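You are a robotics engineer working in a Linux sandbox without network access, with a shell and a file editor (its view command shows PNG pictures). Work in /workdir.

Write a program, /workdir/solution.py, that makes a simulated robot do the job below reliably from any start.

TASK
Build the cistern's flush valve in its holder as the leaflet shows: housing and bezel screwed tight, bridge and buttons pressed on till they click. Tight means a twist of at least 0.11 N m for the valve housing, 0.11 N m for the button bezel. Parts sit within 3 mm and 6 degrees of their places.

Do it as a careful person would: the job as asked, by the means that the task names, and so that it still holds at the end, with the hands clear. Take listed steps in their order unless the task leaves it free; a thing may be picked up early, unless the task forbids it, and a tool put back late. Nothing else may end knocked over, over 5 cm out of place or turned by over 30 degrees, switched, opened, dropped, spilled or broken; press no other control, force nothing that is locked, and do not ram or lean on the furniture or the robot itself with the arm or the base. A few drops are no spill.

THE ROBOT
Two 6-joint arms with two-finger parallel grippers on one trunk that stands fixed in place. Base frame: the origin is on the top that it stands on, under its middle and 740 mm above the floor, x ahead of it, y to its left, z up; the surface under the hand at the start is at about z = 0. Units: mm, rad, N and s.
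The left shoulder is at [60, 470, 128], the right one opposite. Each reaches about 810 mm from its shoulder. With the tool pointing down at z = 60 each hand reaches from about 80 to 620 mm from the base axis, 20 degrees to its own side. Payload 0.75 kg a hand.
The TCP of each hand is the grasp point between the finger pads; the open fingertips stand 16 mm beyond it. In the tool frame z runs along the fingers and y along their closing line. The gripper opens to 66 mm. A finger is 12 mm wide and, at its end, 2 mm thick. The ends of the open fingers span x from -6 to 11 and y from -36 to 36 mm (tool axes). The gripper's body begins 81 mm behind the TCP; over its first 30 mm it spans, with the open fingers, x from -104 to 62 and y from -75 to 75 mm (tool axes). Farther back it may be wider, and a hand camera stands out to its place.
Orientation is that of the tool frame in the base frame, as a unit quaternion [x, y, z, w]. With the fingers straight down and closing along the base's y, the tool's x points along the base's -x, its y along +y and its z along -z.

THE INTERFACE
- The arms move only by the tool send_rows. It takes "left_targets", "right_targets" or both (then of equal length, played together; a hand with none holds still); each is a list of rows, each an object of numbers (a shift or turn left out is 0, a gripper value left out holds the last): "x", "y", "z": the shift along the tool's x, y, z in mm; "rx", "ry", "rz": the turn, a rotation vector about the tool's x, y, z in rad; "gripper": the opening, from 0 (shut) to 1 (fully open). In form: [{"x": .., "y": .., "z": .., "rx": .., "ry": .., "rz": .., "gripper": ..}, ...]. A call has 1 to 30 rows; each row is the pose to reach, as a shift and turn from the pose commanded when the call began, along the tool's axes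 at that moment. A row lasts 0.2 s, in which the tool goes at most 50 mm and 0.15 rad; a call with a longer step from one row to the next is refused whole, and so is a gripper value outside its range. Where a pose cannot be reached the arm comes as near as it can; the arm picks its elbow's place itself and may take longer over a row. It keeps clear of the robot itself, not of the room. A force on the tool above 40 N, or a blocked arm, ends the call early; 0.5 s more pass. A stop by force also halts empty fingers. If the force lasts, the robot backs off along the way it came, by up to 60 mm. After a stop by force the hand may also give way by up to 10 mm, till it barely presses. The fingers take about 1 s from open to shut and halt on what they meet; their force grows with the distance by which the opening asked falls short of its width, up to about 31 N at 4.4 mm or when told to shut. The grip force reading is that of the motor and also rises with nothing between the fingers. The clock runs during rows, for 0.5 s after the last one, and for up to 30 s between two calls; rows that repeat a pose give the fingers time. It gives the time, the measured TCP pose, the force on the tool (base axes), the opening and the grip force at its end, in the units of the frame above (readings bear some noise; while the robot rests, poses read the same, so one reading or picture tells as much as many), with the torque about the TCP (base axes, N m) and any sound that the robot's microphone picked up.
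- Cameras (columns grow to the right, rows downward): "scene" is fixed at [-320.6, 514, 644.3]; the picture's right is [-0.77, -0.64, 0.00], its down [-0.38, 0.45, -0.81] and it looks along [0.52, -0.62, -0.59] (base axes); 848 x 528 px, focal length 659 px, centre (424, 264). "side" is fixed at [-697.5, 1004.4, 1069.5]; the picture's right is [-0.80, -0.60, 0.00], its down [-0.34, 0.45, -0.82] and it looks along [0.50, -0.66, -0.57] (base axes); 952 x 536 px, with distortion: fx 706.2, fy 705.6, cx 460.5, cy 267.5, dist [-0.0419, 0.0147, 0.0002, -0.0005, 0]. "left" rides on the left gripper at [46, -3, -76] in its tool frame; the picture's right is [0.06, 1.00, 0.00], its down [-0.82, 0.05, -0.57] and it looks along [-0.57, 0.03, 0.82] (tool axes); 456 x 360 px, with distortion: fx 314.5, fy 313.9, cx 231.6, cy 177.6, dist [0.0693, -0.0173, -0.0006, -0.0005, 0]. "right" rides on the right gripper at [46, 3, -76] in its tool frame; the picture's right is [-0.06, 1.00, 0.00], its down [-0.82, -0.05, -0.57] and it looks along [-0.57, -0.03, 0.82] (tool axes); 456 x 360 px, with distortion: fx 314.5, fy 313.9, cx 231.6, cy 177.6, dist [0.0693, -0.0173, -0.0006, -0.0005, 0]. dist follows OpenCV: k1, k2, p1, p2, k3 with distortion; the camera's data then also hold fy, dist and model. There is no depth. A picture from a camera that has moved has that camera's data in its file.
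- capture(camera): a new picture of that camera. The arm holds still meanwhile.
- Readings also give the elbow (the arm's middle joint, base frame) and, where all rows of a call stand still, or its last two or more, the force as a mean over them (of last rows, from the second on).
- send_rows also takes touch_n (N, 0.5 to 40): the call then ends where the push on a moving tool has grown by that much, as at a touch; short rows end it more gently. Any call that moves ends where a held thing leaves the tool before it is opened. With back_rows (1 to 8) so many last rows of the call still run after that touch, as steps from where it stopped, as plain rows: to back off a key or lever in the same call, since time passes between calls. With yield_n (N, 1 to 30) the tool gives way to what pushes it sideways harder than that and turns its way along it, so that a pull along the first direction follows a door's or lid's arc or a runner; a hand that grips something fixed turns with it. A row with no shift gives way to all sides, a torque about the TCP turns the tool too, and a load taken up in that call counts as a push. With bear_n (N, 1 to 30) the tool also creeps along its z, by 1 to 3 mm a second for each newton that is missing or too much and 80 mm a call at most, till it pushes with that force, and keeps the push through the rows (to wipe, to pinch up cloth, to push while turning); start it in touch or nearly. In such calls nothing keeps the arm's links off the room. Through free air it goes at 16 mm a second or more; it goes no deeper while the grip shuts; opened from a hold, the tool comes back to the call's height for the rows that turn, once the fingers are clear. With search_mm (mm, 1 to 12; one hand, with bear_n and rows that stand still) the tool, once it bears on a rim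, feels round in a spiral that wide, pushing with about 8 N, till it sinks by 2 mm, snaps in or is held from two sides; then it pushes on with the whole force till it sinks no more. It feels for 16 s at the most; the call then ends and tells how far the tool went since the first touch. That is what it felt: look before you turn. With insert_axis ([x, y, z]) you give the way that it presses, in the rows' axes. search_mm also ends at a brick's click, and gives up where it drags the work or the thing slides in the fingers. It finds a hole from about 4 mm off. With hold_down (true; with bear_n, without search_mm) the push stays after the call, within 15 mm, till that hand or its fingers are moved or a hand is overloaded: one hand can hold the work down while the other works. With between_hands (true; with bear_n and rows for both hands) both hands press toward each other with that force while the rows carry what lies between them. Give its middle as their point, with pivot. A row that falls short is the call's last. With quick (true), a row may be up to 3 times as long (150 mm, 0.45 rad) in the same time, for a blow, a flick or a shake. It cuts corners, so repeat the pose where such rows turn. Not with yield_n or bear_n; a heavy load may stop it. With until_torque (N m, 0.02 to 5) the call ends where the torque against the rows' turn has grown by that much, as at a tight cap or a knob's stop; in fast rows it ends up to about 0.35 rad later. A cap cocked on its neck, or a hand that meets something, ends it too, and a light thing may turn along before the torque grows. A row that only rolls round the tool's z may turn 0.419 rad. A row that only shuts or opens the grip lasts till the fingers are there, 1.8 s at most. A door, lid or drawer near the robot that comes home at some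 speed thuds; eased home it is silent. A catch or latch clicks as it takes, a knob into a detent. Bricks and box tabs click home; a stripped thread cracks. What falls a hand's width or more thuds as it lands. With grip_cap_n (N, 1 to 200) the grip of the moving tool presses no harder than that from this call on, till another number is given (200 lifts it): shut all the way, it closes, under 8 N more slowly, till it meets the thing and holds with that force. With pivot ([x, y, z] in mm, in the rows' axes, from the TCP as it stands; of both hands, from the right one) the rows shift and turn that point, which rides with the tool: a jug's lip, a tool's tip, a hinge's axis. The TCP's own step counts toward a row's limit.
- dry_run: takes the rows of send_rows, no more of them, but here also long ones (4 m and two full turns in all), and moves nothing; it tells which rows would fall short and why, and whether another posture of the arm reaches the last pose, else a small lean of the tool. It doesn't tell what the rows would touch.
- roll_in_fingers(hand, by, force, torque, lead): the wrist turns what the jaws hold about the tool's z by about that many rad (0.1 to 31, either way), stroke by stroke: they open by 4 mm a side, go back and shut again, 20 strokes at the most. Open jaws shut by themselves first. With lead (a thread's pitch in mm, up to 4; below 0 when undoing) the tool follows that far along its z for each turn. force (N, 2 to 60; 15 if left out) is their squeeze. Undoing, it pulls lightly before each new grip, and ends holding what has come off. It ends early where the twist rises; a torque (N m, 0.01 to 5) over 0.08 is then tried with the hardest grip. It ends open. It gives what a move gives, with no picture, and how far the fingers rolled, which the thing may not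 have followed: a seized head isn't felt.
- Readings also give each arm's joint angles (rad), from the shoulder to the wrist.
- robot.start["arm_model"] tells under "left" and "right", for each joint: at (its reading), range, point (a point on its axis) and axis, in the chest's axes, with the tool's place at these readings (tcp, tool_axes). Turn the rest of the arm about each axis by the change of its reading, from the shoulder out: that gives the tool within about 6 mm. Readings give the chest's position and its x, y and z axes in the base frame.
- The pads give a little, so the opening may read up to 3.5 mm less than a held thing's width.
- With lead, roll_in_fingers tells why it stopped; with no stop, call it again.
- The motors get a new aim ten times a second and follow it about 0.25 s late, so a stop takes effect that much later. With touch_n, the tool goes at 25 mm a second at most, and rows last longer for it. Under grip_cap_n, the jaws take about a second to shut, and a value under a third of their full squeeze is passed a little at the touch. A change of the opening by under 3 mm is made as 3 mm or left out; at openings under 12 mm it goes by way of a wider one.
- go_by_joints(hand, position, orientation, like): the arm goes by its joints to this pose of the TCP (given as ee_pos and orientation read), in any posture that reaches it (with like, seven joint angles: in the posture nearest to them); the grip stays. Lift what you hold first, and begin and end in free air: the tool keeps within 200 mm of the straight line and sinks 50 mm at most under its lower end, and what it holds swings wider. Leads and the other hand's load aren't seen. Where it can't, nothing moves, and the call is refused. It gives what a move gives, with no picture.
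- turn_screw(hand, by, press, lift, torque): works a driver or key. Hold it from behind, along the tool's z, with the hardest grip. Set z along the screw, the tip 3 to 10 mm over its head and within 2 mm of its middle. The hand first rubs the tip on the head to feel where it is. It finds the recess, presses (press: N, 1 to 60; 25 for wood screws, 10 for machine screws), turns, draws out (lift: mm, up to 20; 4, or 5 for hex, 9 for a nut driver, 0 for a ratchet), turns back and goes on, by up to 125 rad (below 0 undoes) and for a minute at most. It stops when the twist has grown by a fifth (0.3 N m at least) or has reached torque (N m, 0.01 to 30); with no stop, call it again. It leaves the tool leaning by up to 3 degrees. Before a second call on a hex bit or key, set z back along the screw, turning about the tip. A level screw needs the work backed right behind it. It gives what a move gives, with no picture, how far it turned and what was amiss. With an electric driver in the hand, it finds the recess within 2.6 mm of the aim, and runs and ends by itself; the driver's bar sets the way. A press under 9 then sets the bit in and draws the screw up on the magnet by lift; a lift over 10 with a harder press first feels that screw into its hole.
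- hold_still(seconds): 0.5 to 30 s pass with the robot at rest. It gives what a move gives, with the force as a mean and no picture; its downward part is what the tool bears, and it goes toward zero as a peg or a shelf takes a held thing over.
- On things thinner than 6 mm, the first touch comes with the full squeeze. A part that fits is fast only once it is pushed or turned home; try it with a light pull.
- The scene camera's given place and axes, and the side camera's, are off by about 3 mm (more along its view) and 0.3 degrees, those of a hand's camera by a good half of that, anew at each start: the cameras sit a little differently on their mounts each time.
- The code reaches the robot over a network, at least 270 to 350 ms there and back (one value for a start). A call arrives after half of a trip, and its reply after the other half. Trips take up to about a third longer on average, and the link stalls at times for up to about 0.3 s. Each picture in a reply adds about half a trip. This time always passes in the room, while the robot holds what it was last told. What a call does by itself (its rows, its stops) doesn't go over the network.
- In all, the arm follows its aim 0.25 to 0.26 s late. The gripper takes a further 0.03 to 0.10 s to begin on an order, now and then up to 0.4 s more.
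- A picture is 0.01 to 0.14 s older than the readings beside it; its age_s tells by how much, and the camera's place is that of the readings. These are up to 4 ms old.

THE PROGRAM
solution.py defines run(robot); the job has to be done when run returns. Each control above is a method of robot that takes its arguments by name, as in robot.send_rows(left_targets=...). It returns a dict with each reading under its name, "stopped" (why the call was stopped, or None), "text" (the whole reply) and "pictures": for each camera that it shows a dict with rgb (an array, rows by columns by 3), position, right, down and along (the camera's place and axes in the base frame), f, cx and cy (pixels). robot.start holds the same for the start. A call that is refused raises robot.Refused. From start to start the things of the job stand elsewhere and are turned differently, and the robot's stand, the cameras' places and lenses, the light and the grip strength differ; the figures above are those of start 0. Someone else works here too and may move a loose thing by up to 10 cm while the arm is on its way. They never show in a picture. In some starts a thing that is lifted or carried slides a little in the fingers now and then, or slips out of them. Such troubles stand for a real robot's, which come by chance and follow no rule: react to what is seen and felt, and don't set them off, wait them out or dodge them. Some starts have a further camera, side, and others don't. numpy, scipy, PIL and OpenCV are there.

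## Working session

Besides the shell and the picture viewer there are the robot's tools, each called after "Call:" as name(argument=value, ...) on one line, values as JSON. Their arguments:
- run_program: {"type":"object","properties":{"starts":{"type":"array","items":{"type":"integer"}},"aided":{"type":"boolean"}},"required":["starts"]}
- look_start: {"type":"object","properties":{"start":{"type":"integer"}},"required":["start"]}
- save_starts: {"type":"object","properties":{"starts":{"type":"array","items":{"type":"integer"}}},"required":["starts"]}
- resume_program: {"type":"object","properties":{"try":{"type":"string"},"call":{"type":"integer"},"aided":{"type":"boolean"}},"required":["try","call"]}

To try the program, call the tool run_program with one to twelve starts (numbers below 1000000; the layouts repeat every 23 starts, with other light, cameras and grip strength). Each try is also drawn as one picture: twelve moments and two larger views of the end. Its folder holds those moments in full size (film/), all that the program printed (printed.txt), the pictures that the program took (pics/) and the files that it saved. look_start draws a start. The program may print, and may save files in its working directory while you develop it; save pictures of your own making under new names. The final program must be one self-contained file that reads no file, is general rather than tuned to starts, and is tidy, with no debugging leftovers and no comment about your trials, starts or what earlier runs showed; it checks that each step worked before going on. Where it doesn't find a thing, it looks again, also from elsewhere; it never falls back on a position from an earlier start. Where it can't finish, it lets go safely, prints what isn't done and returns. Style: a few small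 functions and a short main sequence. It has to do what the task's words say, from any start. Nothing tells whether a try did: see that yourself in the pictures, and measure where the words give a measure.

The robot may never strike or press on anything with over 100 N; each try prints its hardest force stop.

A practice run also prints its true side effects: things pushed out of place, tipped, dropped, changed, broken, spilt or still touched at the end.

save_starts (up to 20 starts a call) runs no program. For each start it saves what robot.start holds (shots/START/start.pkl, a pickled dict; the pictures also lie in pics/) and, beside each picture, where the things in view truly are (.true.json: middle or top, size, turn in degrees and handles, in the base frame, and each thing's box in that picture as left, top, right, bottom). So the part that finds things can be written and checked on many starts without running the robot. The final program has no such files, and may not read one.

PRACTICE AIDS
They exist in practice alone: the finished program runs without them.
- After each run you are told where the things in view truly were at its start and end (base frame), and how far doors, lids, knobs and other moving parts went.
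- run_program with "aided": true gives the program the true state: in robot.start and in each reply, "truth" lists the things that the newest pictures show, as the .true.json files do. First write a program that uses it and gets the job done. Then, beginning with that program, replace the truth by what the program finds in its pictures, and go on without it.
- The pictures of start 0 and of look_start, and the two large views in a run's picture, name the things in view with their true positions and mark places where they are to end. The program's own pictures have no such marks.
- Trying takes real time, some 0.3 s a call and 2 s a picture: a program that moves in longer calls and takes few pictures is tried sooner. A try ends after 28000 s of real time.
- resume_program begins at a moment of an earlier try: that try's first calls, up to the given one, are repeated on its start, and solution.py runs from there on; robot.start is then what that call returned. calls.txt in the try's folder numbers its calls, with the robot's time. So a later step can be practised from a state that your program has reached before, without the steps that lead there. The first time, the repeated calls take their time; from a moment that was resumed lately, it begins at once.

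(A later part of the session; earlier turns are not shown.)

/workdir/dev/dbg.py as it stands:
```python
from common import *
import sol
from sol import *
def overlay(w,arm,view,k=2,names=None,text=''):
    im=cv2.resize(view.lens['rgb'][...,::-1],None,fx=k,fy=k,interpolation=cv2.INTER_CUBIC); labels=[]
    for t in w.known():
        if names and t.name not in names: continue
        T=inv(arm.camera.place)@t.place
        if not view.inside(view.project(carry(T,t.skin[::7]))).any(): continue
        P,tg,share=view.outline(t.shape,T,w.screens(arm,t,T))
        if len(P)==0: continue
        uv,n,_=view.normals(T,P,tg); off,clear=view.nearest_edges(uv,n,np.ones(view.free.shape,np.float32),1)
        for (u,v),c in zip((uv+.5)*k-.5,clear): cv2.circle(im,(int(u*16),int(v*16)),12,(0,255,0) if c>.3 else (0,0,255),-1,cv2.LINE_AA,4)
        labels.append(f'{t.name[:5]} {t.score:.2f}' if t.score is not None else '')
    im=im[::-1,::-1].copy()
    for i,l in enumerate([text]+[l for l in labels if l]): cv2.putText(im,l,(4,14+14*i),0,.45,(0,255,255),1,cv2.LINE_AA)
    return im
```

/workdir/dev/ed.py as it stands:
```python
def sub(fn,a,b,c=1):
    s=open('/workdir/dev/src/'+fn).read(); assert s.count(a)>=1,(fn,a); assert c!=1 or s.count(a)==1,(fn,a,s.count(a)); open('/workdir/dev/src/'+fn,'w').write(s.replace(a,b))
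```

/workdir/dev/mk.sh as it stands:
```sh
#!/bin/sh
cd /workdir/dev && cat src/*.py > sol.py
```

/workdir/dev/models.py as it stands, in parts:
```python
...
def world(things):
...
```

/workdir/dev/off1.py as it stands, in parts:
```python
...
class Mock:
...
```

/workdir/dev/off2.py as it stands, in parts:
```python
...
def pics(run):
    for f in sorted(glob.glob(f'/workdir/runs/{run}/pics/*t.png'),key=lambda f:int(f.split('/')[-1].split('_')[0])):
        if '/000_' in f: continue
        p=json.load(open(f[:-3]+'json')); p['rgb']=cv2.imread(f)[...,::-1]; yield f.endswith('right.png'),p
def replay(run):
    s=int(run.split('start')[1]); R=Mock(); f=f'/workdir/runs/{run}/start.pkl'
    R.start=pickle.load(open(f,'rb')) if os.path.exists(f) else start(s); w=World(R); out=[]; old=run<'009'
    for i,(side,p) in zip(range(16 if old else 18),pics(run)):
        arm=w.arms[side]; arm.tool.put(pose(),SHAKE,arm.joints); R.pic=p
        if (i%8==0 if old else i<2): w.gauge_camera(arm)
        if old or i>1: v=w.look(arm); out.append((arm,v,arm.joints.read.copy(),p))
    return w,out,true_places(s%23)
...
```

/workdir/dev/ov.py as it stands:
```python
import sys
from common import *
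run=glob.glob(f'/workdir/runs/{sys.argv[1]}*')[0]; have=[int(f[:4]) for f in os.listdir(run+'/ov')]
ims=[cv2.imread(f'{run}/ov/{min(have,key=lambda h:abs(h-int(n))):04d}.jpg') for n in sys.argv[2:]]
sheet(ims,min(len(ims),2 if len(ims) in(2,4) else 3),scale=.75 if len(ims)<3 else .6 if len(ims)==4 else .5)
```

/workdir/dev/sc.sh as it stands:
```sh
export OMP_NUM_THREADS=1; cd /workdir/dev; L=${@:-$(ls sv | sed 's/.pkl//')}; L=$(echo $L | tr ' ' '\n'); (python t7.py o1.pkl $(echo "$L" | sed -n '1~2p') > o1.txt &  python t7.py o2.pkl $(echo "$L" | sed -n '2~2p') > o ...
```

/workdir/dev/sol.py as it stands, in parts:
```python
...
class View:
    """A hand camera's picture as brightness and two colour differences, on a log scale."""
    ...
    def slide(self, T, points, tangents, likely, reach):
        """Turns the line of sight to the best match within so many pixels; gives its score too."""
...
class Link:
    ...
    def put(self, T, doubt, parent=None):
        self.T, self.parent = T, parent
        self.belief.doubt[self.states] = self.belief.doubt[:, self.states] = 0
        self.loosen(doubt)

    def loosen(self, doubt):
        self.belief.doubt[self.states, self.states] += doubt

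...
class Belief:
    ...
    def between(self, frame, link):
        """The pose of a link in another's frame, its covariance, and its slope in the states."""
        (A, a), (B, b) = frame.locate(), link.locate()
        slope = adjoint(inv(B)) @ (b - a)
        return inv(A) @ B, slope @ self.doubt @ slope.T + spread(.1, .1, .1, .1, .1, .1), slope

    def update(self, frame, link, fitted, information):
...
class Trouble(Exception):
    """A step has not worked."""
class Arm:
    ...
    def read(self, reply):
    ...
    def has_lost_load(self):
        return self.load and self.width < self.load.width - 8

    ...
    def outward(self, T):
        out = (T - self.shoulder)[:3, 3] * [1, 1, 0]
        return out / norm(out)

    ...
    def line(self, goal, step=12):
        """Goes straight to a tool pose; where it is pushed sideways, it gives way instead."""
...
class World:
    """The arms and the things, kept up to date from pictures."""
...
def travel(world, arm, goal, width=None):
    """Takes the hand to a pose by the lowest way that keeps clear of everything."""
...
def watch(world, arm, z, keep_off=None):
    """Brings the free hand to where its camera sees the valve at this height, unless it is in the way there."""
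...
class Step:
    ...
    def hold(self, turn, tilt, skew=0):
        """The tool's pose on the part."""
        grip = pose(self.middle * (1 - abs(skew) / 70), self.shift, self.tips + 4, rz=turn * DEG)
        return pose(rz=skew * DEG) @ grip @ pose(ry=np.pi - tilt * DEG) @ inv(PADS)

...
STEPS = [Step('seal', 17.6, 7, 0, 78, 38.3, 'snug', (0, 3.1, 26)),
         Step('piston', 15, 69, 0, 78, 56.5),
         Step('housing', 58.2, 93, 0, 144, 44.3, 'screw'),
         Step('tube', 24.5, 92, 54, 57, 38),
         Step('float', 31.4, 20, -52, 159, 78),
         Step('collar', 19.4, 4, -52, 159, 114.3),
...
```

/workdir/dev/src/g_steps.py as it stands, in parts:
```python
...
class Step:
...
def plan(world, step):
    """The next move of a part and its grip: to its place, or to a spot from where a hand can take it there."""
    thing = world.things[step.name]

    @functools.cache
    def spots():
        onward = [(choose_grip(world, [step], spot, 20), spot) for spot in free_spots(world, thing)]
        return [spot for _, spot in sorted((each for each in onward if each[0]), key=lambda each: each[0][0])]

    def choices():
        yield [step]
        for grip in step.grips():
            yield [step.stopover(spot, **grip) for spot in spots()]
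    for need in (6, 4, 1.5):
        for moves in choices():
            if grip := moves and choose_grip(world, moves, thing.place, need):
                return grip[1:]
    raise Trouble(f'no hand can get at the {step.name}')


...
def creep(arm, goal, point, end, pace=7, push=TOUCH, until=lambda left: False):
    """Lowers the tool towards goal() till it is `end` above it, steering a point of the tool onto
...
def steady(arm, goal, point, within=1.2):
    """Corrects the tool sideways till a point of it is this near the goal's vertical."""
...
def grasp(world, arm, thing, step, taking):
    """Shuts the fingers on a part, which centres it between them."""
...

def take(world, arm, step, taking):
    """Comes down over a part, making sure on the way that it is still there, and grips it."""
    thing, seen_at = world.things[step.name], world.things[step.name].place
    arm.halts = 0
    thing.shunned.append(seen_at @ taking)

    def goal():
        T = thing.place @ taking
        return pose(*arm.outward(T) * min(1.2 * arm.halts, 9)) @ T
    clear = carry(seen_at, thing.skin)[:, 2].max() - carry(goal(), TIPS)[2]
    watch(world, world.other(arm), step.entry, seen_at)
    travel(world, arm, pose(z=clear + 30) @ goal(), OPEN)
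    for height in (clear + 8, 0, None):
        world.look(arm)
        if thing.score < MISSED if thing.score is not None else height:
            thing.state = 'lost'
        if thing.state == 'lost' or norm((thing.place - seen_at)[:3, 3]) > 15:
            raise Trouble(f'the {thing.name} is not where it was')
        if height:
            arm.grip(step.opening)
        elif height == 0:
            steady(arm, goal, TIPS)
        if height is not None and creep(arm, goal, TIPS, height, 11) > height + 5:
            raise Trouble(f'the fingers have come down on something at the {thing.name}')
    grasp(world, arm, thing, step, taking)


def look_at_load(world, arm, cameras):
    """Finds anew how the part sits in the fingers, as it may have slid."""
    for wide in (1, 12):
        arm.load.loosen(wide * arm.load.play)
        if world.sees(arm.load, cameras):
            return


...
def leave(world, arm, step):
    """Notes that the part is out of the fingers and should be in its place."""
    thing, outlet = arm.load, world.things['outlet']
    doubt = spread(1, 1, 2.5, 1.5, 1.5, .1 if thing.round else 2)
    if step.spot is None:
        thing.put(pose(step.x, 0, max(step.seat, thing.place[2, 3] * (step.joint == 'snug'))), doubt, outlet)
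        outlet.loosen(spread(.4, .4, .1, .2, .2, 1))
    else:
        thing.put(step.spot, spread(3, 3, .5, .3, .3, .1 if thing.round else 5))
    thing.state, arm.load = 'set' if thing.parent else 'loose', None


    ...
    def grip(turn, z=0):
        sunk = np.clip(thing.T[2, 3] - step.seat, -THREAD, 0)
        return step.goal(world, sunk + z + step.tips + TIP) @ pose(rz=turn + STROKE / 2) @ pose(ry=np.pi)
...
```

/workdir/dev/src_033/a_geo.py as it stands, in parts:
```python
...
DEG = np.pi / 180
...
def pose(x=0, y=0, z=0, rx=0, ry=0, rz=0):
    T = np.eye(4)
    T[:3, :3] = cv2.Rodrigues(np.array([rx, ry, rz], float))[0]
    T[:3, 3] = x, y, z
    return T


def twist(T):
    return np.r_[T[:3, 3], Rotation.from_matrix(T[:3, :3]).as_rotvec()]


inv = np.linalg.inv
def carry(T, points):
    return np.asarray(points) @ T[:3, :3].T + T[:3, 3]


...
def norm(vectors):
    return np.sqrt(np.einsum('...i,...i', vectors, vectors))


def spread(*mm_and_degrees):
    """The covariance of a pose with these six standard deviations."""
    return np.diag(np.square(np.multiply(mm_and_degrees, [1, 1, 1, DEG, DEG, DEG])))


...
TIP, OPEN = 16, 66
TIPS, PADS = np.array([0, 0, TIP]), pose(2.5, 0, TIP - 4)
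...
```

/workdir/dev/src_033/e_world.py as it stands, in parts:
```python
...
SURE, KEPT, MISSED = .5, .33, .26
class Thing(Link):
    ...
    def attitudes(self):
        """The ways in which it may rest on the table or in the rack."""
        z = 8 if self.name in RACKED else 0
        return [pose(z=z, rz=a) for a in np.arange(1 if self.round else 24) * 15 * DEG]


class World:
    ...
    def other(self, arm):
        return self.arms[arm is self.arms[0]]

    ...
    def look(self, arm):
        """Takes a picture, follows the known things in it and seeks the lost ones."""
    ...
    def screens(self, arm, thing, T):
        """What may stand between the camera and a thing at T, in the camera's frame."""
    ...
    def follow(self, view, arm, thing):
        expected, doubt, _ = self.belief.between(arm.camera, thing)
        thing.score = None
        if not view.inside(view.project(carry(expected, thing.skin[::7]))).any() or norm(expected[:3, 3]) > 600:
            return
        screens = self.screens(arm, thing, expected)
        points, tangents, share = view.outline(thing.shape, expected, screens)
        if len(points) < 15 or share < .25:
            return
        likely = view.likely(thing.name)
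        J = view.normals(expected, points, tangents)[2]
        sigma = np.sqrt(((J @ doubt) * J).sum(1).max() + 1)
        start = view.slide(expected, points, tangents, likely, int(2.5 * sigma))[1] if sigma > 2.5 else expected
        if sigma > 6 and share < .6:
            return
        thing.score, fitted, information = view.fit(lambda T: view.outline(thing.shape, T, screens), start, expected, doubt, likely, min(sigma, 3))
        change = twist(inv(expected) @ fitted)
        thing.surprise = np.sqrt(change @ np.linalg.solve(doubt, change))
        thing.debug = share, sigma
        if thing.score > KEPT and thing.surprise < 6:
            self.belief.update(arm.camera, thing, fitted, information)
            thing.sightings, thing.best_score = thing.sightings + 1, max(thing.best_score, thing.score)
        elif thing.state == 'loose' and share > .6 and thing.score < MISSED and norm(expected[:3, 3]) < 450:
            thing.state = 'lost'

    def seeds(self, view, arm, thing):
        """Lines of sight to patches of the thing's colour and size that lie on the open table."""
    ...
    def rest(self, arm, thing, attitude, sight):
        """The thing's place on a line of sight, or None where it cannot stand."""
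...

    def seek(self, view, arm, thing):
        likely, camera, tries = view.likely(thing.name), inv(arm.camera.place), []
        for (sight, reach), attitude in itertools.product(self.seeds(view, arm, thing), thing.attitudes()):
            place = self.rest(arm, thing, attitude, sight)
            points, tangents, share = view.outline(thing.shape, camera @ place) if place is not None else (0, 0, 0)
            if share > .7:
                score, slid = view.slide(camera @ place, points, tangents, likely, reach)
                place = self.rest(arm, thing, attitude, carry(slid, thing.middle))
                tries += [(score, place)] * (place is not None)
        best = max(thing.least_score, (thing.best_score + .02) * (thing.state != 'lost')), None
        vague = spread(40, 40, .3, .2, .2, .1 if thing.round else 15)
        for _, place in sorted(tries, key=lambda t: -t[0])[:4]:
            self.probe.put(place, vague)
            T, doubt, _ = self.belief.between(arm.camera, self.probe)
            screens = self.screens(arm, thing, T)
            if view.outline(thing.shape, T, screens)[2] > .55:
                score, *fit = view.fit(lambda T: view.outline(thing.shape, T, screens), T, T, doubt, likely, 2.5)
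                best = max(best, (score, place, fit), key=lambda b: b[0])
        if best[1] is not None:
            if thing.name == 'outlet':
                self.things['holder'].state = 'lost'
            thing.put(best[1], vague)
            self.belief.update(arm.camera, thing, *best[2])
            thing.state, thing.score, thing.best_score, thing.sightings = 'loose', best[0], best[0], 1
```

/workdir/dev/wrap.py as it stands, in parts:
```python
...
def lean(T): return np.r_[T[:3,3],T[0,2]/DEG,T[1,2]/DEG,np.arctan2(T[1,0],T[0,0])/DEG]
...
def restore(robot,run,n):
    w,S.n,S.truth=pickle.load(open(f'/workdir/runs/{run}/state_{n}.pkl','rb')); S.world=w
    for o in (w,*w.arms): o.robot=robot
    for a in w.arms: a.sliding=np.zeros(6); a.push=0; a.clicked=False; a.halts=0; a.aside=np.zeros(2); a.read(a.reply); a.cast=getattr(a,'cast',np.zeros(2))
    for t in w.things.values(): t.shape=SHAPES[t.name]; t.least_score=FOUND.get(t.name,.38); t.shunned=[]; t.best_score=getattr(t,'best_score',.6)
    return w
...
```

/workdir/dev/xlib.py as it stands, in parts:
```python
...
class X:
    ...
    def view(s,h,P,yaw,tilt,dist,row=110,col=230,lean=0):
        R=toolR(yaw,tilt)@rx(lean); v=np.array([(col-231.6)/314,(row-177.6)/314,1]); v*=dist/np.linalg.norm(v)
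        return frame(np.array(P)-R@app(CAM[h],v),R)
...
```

View /workdir/dev/m.png

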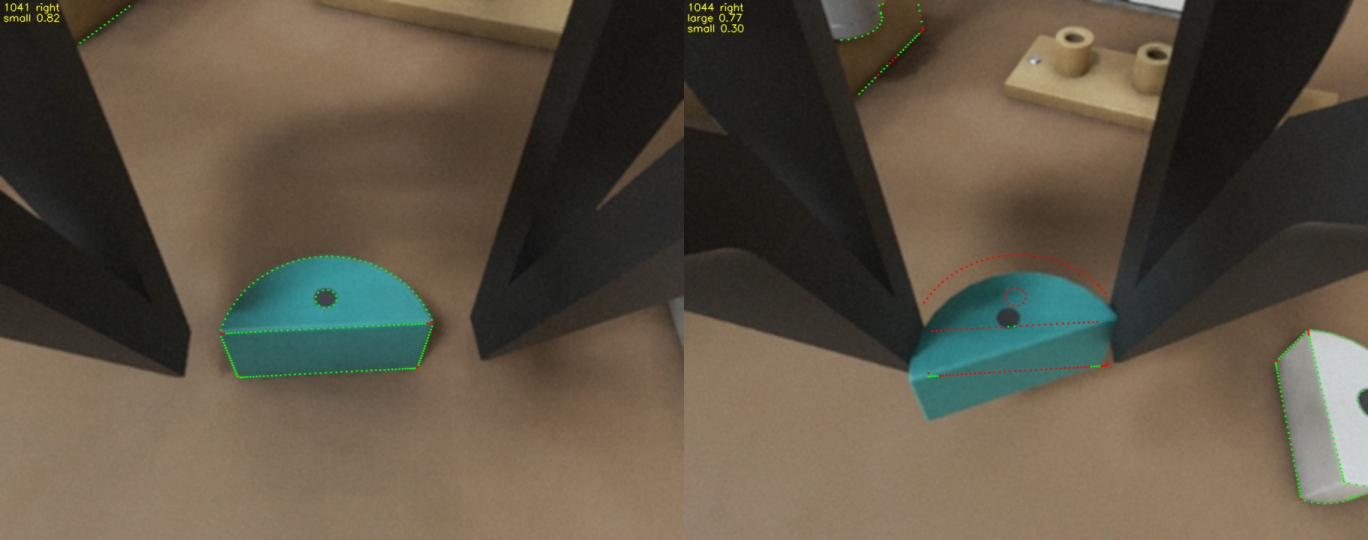

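```bash
cd /workdir/dev && python - <<'E'
from ed import sub
sub('e_world.py','''        start = view.slide(expected, points, tangents, likely, int(2.5 * sigma))[1] if sigma > 2.5 else expected
        if sigma > 6 and share < .6:
            return
''','''        if sigma > 6 and share < .6:
            return
        start, count = expected, 0 if thing.round else int(np.sqrt(doubt[5, 5]) / 2.5 / DEG)
        if sigma > 2.5:
            start = top(view.slide(expected @ pose(rz=7 * k * DEG), points, tangents, likely, int(2.5 * sigma))
                        for k in range(-count, count + 1))[1]
''')
sub('a_geo.py','''def spread(''','''def top(scored):
    return max(scored, key=lambda each: each[0])


def spread(''')
sub('e_world.py','''        for _, place in sorted(tries, key=lambda t: -t[0])[:4]:
            self.probe''','''        places = [place for _, place in sorted(tries, key=lambda each: -each[0])[:4]]
        for place in places + [place @ pose(rz=np.pi) for place in places if thing.name in ('outlet', 'bridge')]:
            self.probe''')
sub('e_world.py',"best = max(best, (score, place, fit), key=lambda b: b[0])","best = top([best, (score, place, fit)])")
s=open('src/g_steps.py').read()
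a=s.index("def take("); b=s.index("def look_at_load(")
s=s[:a]+'''def confirm(world, arm, thing, seen_at, may_be_hidden=True):
    """Looks whether a part still is where it was seen."""
    world.look(arm)
    if not (may_be_hidden if thing.score is None else thing.score > MISSED):
        thing.state = 'lost'
    change = twist(inv(seen_at) @ thing.place)
    if thing.state == 'lost' or norm(change[:3]) > 15 or norm(change[3:]) > 15 * DEG:
        raise Trouble(f'the {thing.name} is not where it was')


def take(world, arm, step, taking):
    """Comes down over a part, making sure on the way that it is still there, and grips it."""
    thing, seen_at = world.things[step.name], world.things[step.name].place
    arm.halts = 0
    thing.shunned.append(seen_at @ taking)

    def goal():
        T = thing.place @ taking
        return pose(*arm.outward(T) * min(1.2 * arm.halts, 9)) @ T
    clear = carry(seen_at, thing.skin)[:, 2].max() - carry(goal(), TIPS)[2]
    watch(world, world.other(arm), step.entry, seen_at)
    travel(world, arm, pose(z=clear + 30) @ goal(), OPEN)
    confirm(world, arm, thing, seen_at, may_be_hidden=False)
    arm.grip(step.opening)
    for height in clear + 8, 0:
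        left = creep(arm, goal, TIPS, height, 11)
        if left > height + 5:
            raise Trouble(f'the fingers do not get down to the {thing.name}')
        confirm(world, arm, thing, seen_at)
        if height:
            steady(arm, goal, TIPS)
    if left < -2:
        arm.line(goal())
    grasp(world, arm, thing, step, taking)


'''+s[b:]
s=s.replace("outlet.loosen(spread(.4, .4, .1, .2, .2, 1))","outlet.loosen(spread(.4, .4, .1, .2, .2, 2))")
s=s.replace('''    thing = world.things[step.name]
    for arm in world.arms:
        if arm.has_lost_load():''','''    thing = world.things[step.name]
    if thing.state == 'loose':
        thing.loosen(spread(3, 3, .1, .1, .1, .1 if thing.round else 5))
    for arm in world.arms:
        if arm.has_lost_load():''')
open('src/g_steps.py','w').write(s)
E
sh mk.sh; sed -i "s/def take(/def take(/" wrap.py; time sh sc.sh 008_start20 028_start60 008_start21 008_start10 | head -4
```

```text
008_start20 [0.8, 0.66, 0.62, 0.76, 0.73] 
008_start21 [0.75, 0.58, 0.49, 0.63, 0.64] small:1[0,1,0]
028_start60 [0.81, 0.66, 0.65, 0.74, 0.77] 
008_start10 [0.78, 0.56, 0.53, 0.7, 0.67] Exception ignored on flushing sys.stdout:
BrokenPipeError: [Errno 32] Broken pipe

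real	1m44.085s
user	2m49.772s
sys	0m1.468s
```

```bash
cd /workdir/dev && ls ../runs/033_start94/pics | tail -4; sed -n '1040,1046p' ../runs/033_start94/calls.txt; cat > pick.py <<'E'
"""loads the world of a run and the picture of a call"""
from off2 import *
import wrap
def load(run,state,call):
    R=Mock(); w=wrap.restore(R,run,state)
    k=sum('capture' in l for l in open(f'/workdir/runs/{run}/calls.txt').readlines()[:call])
    side,R.pic=next(itertools.islice(pics(run),k-1,None)); return w,w.arms[side]
E
cat > t11.py <<'E'
from pick import *
w,a=load('033_start94',1069,1044); t=w.things['small button']; a.width=38; t.hold=STEPS[10].hold(180,0)
t.put(inv(t.hold),t.play,a.tool); t.state='held'; a.load=t; look_at_load(w,a,[a]); print(t.score,wrap.lean(inv(w.things['outlet'].place)@t.place))
w,a=load('033_start102',433,436); t=w.things['bridge']; w.look(a); print(t.score,t.sightings,wrap.lean(inv(w.things['outlet'].place)@t.place))
E
python t11.py
```

```text
707_left.json
707_left.png
708_right.json
708_right.png
1040 1296.6 s send_rows
1041 1296.9 s capture
1042 1299.1 s send_rows
1043 1301.6 s send_rows
1044 1302.0 s capture
1045 1302.8 s capture
1046 1308.3 s send_rows
0.48218618746915454 [ 206.7 -133.9   43.7   -0.9    1.2  -47.8]
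0.5228633111473219 1 [ 202.6 -123.6    1.2   -0.2    0.1  179.2]
```

```bash
cd /workdir/dev && python ov.py 033_start102 413 436; cat >> t11.py <<'E'
fit0=View.fit
def fit(v,o,T,*k):
    r=fit0(v,o,T,*k); print(round(r[0],2),round(o(T)[2],2),wrap.lean(inv(w.things['outlet'].place)@a.camera.place@T),wrap.lean(inv(w.things['outlet'].place)@a.camera.place@r[1])); return r
View.fit=fit
w,a=load('033_start102',433,436); w.look(a)
E
python t11.py
```

```text
0.48218618746915454 [ 206.7 -133.9   43.7   -0.9    1.2  -47.8]
0.5228633111473219 1 [ 202.6 -123.6    1.2   -0.2    0.1  179.2]
0.21 0.78 [ 201.1 -122.2    1.    -0.3    0.1    2.3] [ 201.3 -122.4    1.1   -0.4    0.1    2.3]
0.76 0.34 [308.7 -65.1   1.6  -0.3  -0.   12.9] [308.6 -64.9   1.6  -0.3  -0.1  12.9]
0.21 0.8 [ 203.1 -121.     1.1   -0.2    0.1  -12. ] [ 203.1 -121.7    0.7   -0.2    0.    -8.1]
0.47 0.69 [ 202.3 -122.     1.1   -0.2    0.1  168. ] [ 202.6 -123.6    1.2   -0.2    0.1  170.2]
0.52 0.69 [ 203.  -123.8    1.1   -0.2    0.1 -177. ] [ 202.6 -123.6    1.3   -0.2    0.   179.2]
0.22 0.68 [ 202.  -121.7    1.1   -0.2    0.1 -162. ] [ 201.8 -122.8    1.5    0.     0.5 -164.6]
0.26 0.69 [ 203.1 -121.     1.1   -0.2    0.1  168. ] [ 203.1 -121.7    0.9   -0.2    0.   167.8]
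0.43 0.8 [ 202.3 -122.     1.1   -0.2    0.1  -12. ] [ 202.6 -123.7    1.2   -0.1    0.2   -6. ]
0.48 0.81 [ 203.  -123.8    1.1   -0.2    0.1    3. ] [ 202.5 -123.6    1.2   -0.1    0.1    1.3]
0.18 0.79 [ 202.  -121.7    1.1   -0.2    0.1   18. ] [ 201.7 -122.7    1.7    0.     0.6   17.9]
```

View /workdir/dev/m.png

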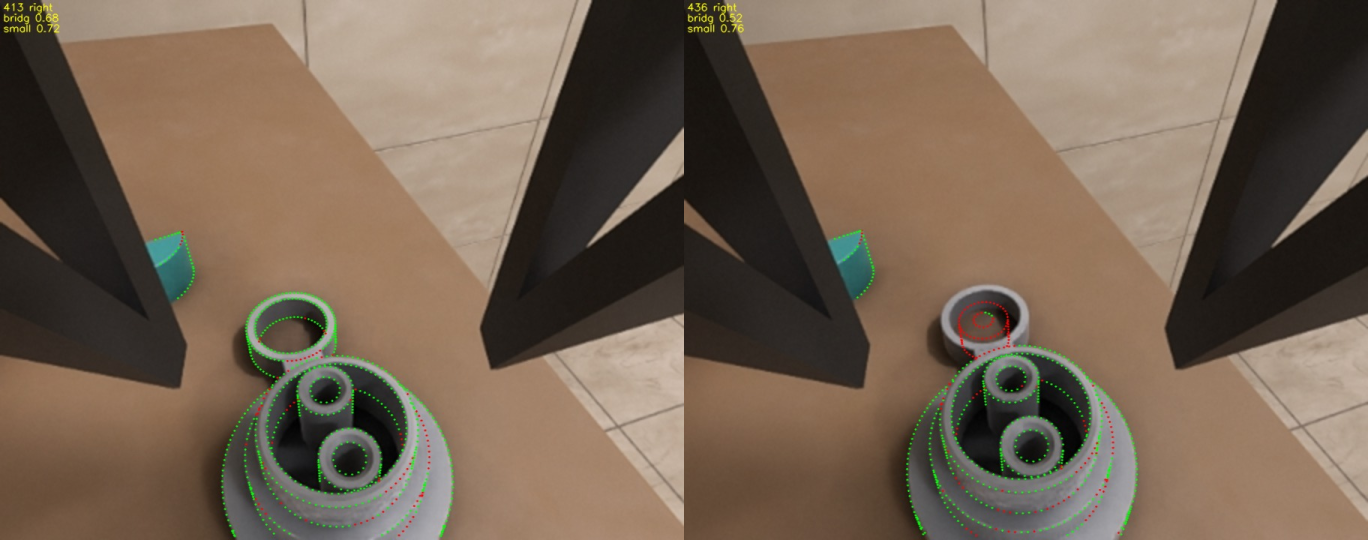

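```bash
cd /workdir/dev && python - <<'E'
s=open('src/e_world.py').read()
a=s.index("    def seek(self, view, arm, thing):")
s=s[:a]+'''    def guesses(self, view, arm, thing, likely):
        """Places where the thing's outline roughly matches the picture, with their scores."""
        camera = inv(arm.camera.place)
        for (sight, reach), attitude in itertools.product(self.seeds(view, arm, thing), thing.attitudes()):
            if (place := self.rest(arm, thing, attitude, sight)) is not None:
                points, tangents, share = view.outline(thing.shape, camera @ place)
                if share > .7:
                    score, slid = view.slide(camera @ place, points, tangents, likely, reach)
                    if (place := self.rest(arm, thing, attitude, carry(slid, thing.middle))) is not None:
                        yield score, place

    def seek(self, view, arm, thing):
        likely, vague = view.likely(thing.name), spread(40, 40, .3, .2, .2, .1 if thing.round else 15)

        def judge(place):
            self.probe.put(place, vague)
            T, doubt, _ = self.belief.between(arm.camera, self.probe)
            outline = functools.partial(view.outline, thing.shape, others=self.screens(arm, thing, T))
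            return *(view.fit(outline, T, T, doubt, likely, 2.5) if outline(T)[2] > .55 else (0, T, None)), place
        guesses = sorted(self.guesses(view, arm, thing, likely), key=lambda guess: -guess[0])
        fits = [judge(place) for _, place in guesses[:4]]
        if fits and thing.name in ('outlet', 'bridge'):
            fits.append(judge(arm.camera.place @ top(fits)[1] @ pose(rz=np.pi)))
        if fits and top(fits)[0] > max(thing.least_score, (thing.best_score + .02) * (thing.state != 'lost')):
            thing.score, fitted, information, place = top(fits)
            thing.put(place, vague)
            self.belief.update(arm.camera, thing, fitted, information)
            thing.state, thing.best_score, thing.sightings = 'loose', thing.score, 1
            if thing.name == 'outlet':
                self.things['holder'].state = 'lost'


'''
open('src/e_world.py','w').write(s)
E
sh mk.sh; python t11.py | head -2;  sh sc.sh 2>&1 | cut -c1-100
```

```text
0.48218618746915454 [ 206.7 -133.9   43.7   -0.9    1.2  -47.8]
0.6626141094927226 1 [ 202.6 -123.6    1.3   -0.2    0.    -1.9]
008_start1 [0.78, 0.65, 0.66, 0.75, 0.71] 
008_start14 [0.77, 0.68, 0.66, 0.76, 0.81] 
008_start20 [0.77, 0.46, 0.62, 0.76, 0.73] holde:10[3,-1,180] outle:10[3,-2,170]
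008_start3 [0.82, 0.61, 0.57, 0.77, 0.74] 
008_start6 [0.8, 0.63, 0.6, 0.7, 0.77] 
027_start1 [0.78, 0.67, 0.66, 0.72, 0.68] 
027_start3 [0.82, 0.6, 0.56, 0.76, 0.75] 
028_start46 [0.77, 0.64, 0.56, 0.65, 0.75] 
028_start52 [0.81, 0.66, 0.64, 0.73, 0.74] 
028_start54 [0.74, 0.64, 0.69, 0.79, 0.74] 
028_start58 [0.75, 0.58, 0.62, 0.75, 0.79] housi:1[2,-3,0]
028_start60 [0.81, 0.66, 0.65, 0.74, 0.78] 
028_start66 [0.74, 0.64, 0.62, 0.75, 0.76] secon:1[2,-1,0]
008_start10 [0.78, 0.56, 0.53, 0.7, 0.67] 
008_start2 [0.77, 0.64, 0.63, 0.77, 0.8] small:1[-1,-1,0]
008_start21 [0.75, 0.58, 0.49, 0.63, 0.64] small:1[0,1,0]
008_start4 [0.75, 0.65, 0.63, 0.77, 0.71] small:1[-3,0,0]
008_start8 [0.73, 0.61, 0.6, 0.75, 0.63] 
027_start2 [0.78, 0.64, 0.66, 0.76, 0.86] small:1[0,1,0]
027_start8 [0.73, 0.61, 0.65, 0.76, 0.6] 
028_start51 [0.73, 0.59, 0.62, 0.76, 0.78] 
028_start53 [0.76, 0.62, 0.62, 0.79, 0.76] housi:1[3,0,0]
028_start56 [0.8, 0.63, 0.65, 0.84, 0.74] housi:1[-4,-2,0] colla:1[-5,-3,0]
028_start59 [0.76, 0.65, 0.62, 0.79, 0.71] 
028_start65 [0.71, 0.58, 0.57, 0.71, 0.77] small:1[-1,-2,0]
028_start67 [0.8, 0.67, 0.65, 0.8, 0.65] small:1[2,1,0]
bezel true [0.55 0.6  0.6  0.61 0.61] false [0.25 0.26 0.31 0.33 0.63]
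bridge true [0.46 0.46 0.48 0.48 0.48] false [0.26 0.27 0.29 0.29 0.31]
collar true [0.53 0.59 0.59 0.6  0.62] false [0.19 0.19 0.21 0.22 0.22]
first rod true [0.47 0.51 0.52 0.52 0.52] false [0.16]
float true [0.67 0.69 0.71 0.72 0.73] false [0.3  0.31 0.31 0.34 0.34]
housing true [0.54 0.59 0.61 0.62 0.62] false [0.27 0.28 0.33 0.34 0.37]
large button true [0.58 0.62 0.63 0.64 0.66] false [0.49 0.49 0.49 0.49 0.53]
outlet true [0.35 0.41 0.42 0.43 0.44] false [0.47 0.47 0.47 0.48 0.55]
piston true [0.54 0.54 0.56 0.56 0.6 ] false [0.05 0.11 0.12 0.15]
seal true [0.57 0.63 0.64 0.66 0.66] false [0.11 0.65 0.65 0.65 0.65]
second rod true [0.4  0.43 0.46 0.47 0.47] false [0.16]
small button true [0.6  0.63 0.63 0.64 0.64] false [0.35 0.35 0.35 0.36 0.36]
tube true [0.59 0.6  0.6  0.61 0.61] false [0.39 0.4  0.43 0.43 0.46]
```

```bash
cd /workdir/dev && cat > t12.py <<'E'
import sys
from off2 import *
from wrap import lean
fit0=View.fit; seek0=World.seek; cur=[None]
def seek(w,view,arm,thing):
    if thing.name=='outlet': cur[0]=(w,arm,thing); print('\nseek',arm.side,thing.state,thing.score and round(thing.score,2),[w.rest(arm,thing,pose(),s)[:2,3].round() if w.rest(arm,thing,pose(),s) is not None else None for s,r in w.seeds(view,arm,thing)],end=' ')
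    try: seek0(w,view,arm,thing)
    finally: cur[0]=None
def fit(v,o,T,*a):
    r=fit0(v,o,T,*a)
    if cur[0]:
        w,arm,t=cur[0]; print(f'{r[0]:.2f}',int(lean(arm.camera.place@T)[5]),lean(arm.camera.place@r[1]).round().astype(int)[[0,1,5]],end=';')
    return r
World.seek=seek; View.fit=fit
for run in sys.argv[1:]: replay(run); print()
E
python t12.py 008_start20 028_start60 027_start1 | cut -c1-260
```

```text
seek left lost None [array([176., 447.]), None, None, None, None, None] 
seek left lost None [array([ 58., 275.]), None, array([162., 415.]), array([252., 189.]), None, array([361., 220.])] 0.19 -59 [241 142 -61];0.11 -30 [264 146 -26];0.15 165 [240 142 159];0.13 -45 [264 148 -49];0.11 118 [241 144 117];
seek left lost None [array([ 30., 273.]), array([131., -65.]), array([ 77., 279.]), array([115., 370.]), array([88., 13.]), array([164.,  12.])] 0.41 105 [115 -51 104];0.40 -14 [115 -51 -23];0.42 75 [115 -51  79];0.41 90 [115 -50  93];0.41 -101 [115 -49 -99];
seek left loose 0.39 [array([157., -24.]), None, None, array([ 60., 364.]), array([71., 15.]), array([  9., -62.])] 0.13 -59 [108 -51 -55];0.15 -30 [115 -29 -30];0.16 -45 [114 -29 -45];0.14 -14 [115 -36 -16];0.16 134 [114 -29 130];
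seek left loose 0.36 [array([241., 147.]), None, None, array([84.,  0.]), array([ 21., -92.]), None] 0.14 150 [ 99 -11 150];0.15 -30 [ 98 -10 -33];
seek left loose 0.38 [None, array([ 106., -220.]), array([185.,  -1.]), array([ 149., -125.]), array([254., 134.]), array([104.,  25.])] 0.15 -45 [163  -8 -44];0.14 45 [163  -9  50];0.14 59 [163  -8  62];0.12 -30 [165  -8 -33];0.12 135 [163  -8 136];
seek left loose 0.36 [None, None, array([-37.,  23.]), array([ 358., -139.]), array([14., 42.]), None] 0.13 -59 [ 381 -170  -58];0.15 -30 [ 382 -170  -26];0.12 -45 [ 381 -171  -45];0.12 -75 [ 381 -171  -74];0.12 154 [ 384 -172  154];
seek left loose None [array([123., 127.]), None, array([270., 181.]), None, array([334., -64.]), array([167., 178.])] 0.22 119 [ 326 -105  120];0.17 -75 [ 322 -100  -78];0.16 -59 [337 -55 -56];0.20 -90 [ 325 -103  -84];0.16 -59 [ 326 -106  -58];
seek right loose None [array([ 228., -397.]), array([ 158., -305.]), None, array([ 177., -256.]), None, None] 0.14 180 [ 225 -392  180];0.13 -165 [ 225 -391 -165];0.13 165 [ 223 -391  166];0.15 75 [ 224 -395   75];0.15 -105 [ 224 -396 -105];
seek right loose None [array([ 189., -319.]), array([ 118., -287.]), None, array([ 378., -225.]), None, array([ 158., -285.])] 0.19 90 [ 383 -176   91];0.18 135 [ 385 -180  136];0.17 119 [ 386 -178  119];0.18 105 [ 384 -180  102];0.15 -88 [ 383 -175  -85];
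seek right loose 0.41 [array([148., -95.]), array([ 191., -289.]), array([126., -27.]), array([ 358., -190.]), array([ 177., -237.]), array([ 167., -158.])] 0.21 -104 [ 372 -161 -108];0.20 105 [ 371 -160  105];0.19 -59 [ 370 -158  -47];0.19 -45 [ 370 -158  -45
seek right loose 0.38 [array([  32., -188.]), array([155., -97.]), array([ 94., -75.]), None, array([ 155., -315.]), None] 0.20 -59 [   8 -158  -63];0.17 -75 [  16 -155  -73];0.16 119 [  25 -154  118];0.13 165 [108 -89 164];0.16 117 [   8 -158  118];
seek right loose 0.46 [array([111., -71.]), None, array([ 121., -127.]), array([ 147., -206.]), array([146.,  -8.]), None] 0.15 -135 [  68 -159 -135];0.14 -149 [  72 -168 -150];0.14 75 [113 -96  78];0.13 59 [116 -79  60];0.11 44 [  67 -160   43];
seek right loose 0.43 [array([157., -97.]), None, array([ 373., -222.]), None, array([317., -93.]), array([196., -50.])] 0.19 -90 [351 -83 -80];0.14 90 [340 -57  91];0.18 59 [351 -84  60];0.12 135 [341 -59 134];
seek right loose 0.44 [None, array([166., -88.]), None, None, array([ 138., -126.]), array([ 39., -50.])] 0.14 165 [ 46 -43 166];0.14 -59 [ 37 -41 -61];0.14 135 [ 37 -38 134];0.12 119 [ 37 -41 119];
seek right loose None [array([ 208., -228.]), array([ 156., -126.]), array([ 377., -213.]), array([ 215., -272.]), array([ 187., -157.]), array([ 326., -101.])] 0.19 59 [ 392 -182   63];0.20 150 [ 389 -182  148];0.21 75 [ 387 -180   71];0.17 105 [ 370 -172  11

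seek left lost None [array([110., 202.]), array([73., 34.]), array([176., -14.]), array([ 75., -55.]), array([ 79., 150.]), array([313., 182.])] 0.55 -90 [164 -39 -87];0.45 105 [163 -40 103];0.43 -75 [164 -39 -79];0.44 90 [164 -40  84];0.43 93 [164 -39  98];

seek left lost None [array([112.,  34.]), array([  8., 288.]), array([102., -55.]), array([ 51., 305.]), array([ 21., 332.]), array([53., 11.])] 0.45 -90 [ 90   6 -92];0.47 -90 [ 89   6 -93];0.41 105 [ 88   7 105];0.35 180 [  91    3 -176];0.41 87 [88  7 91];
```

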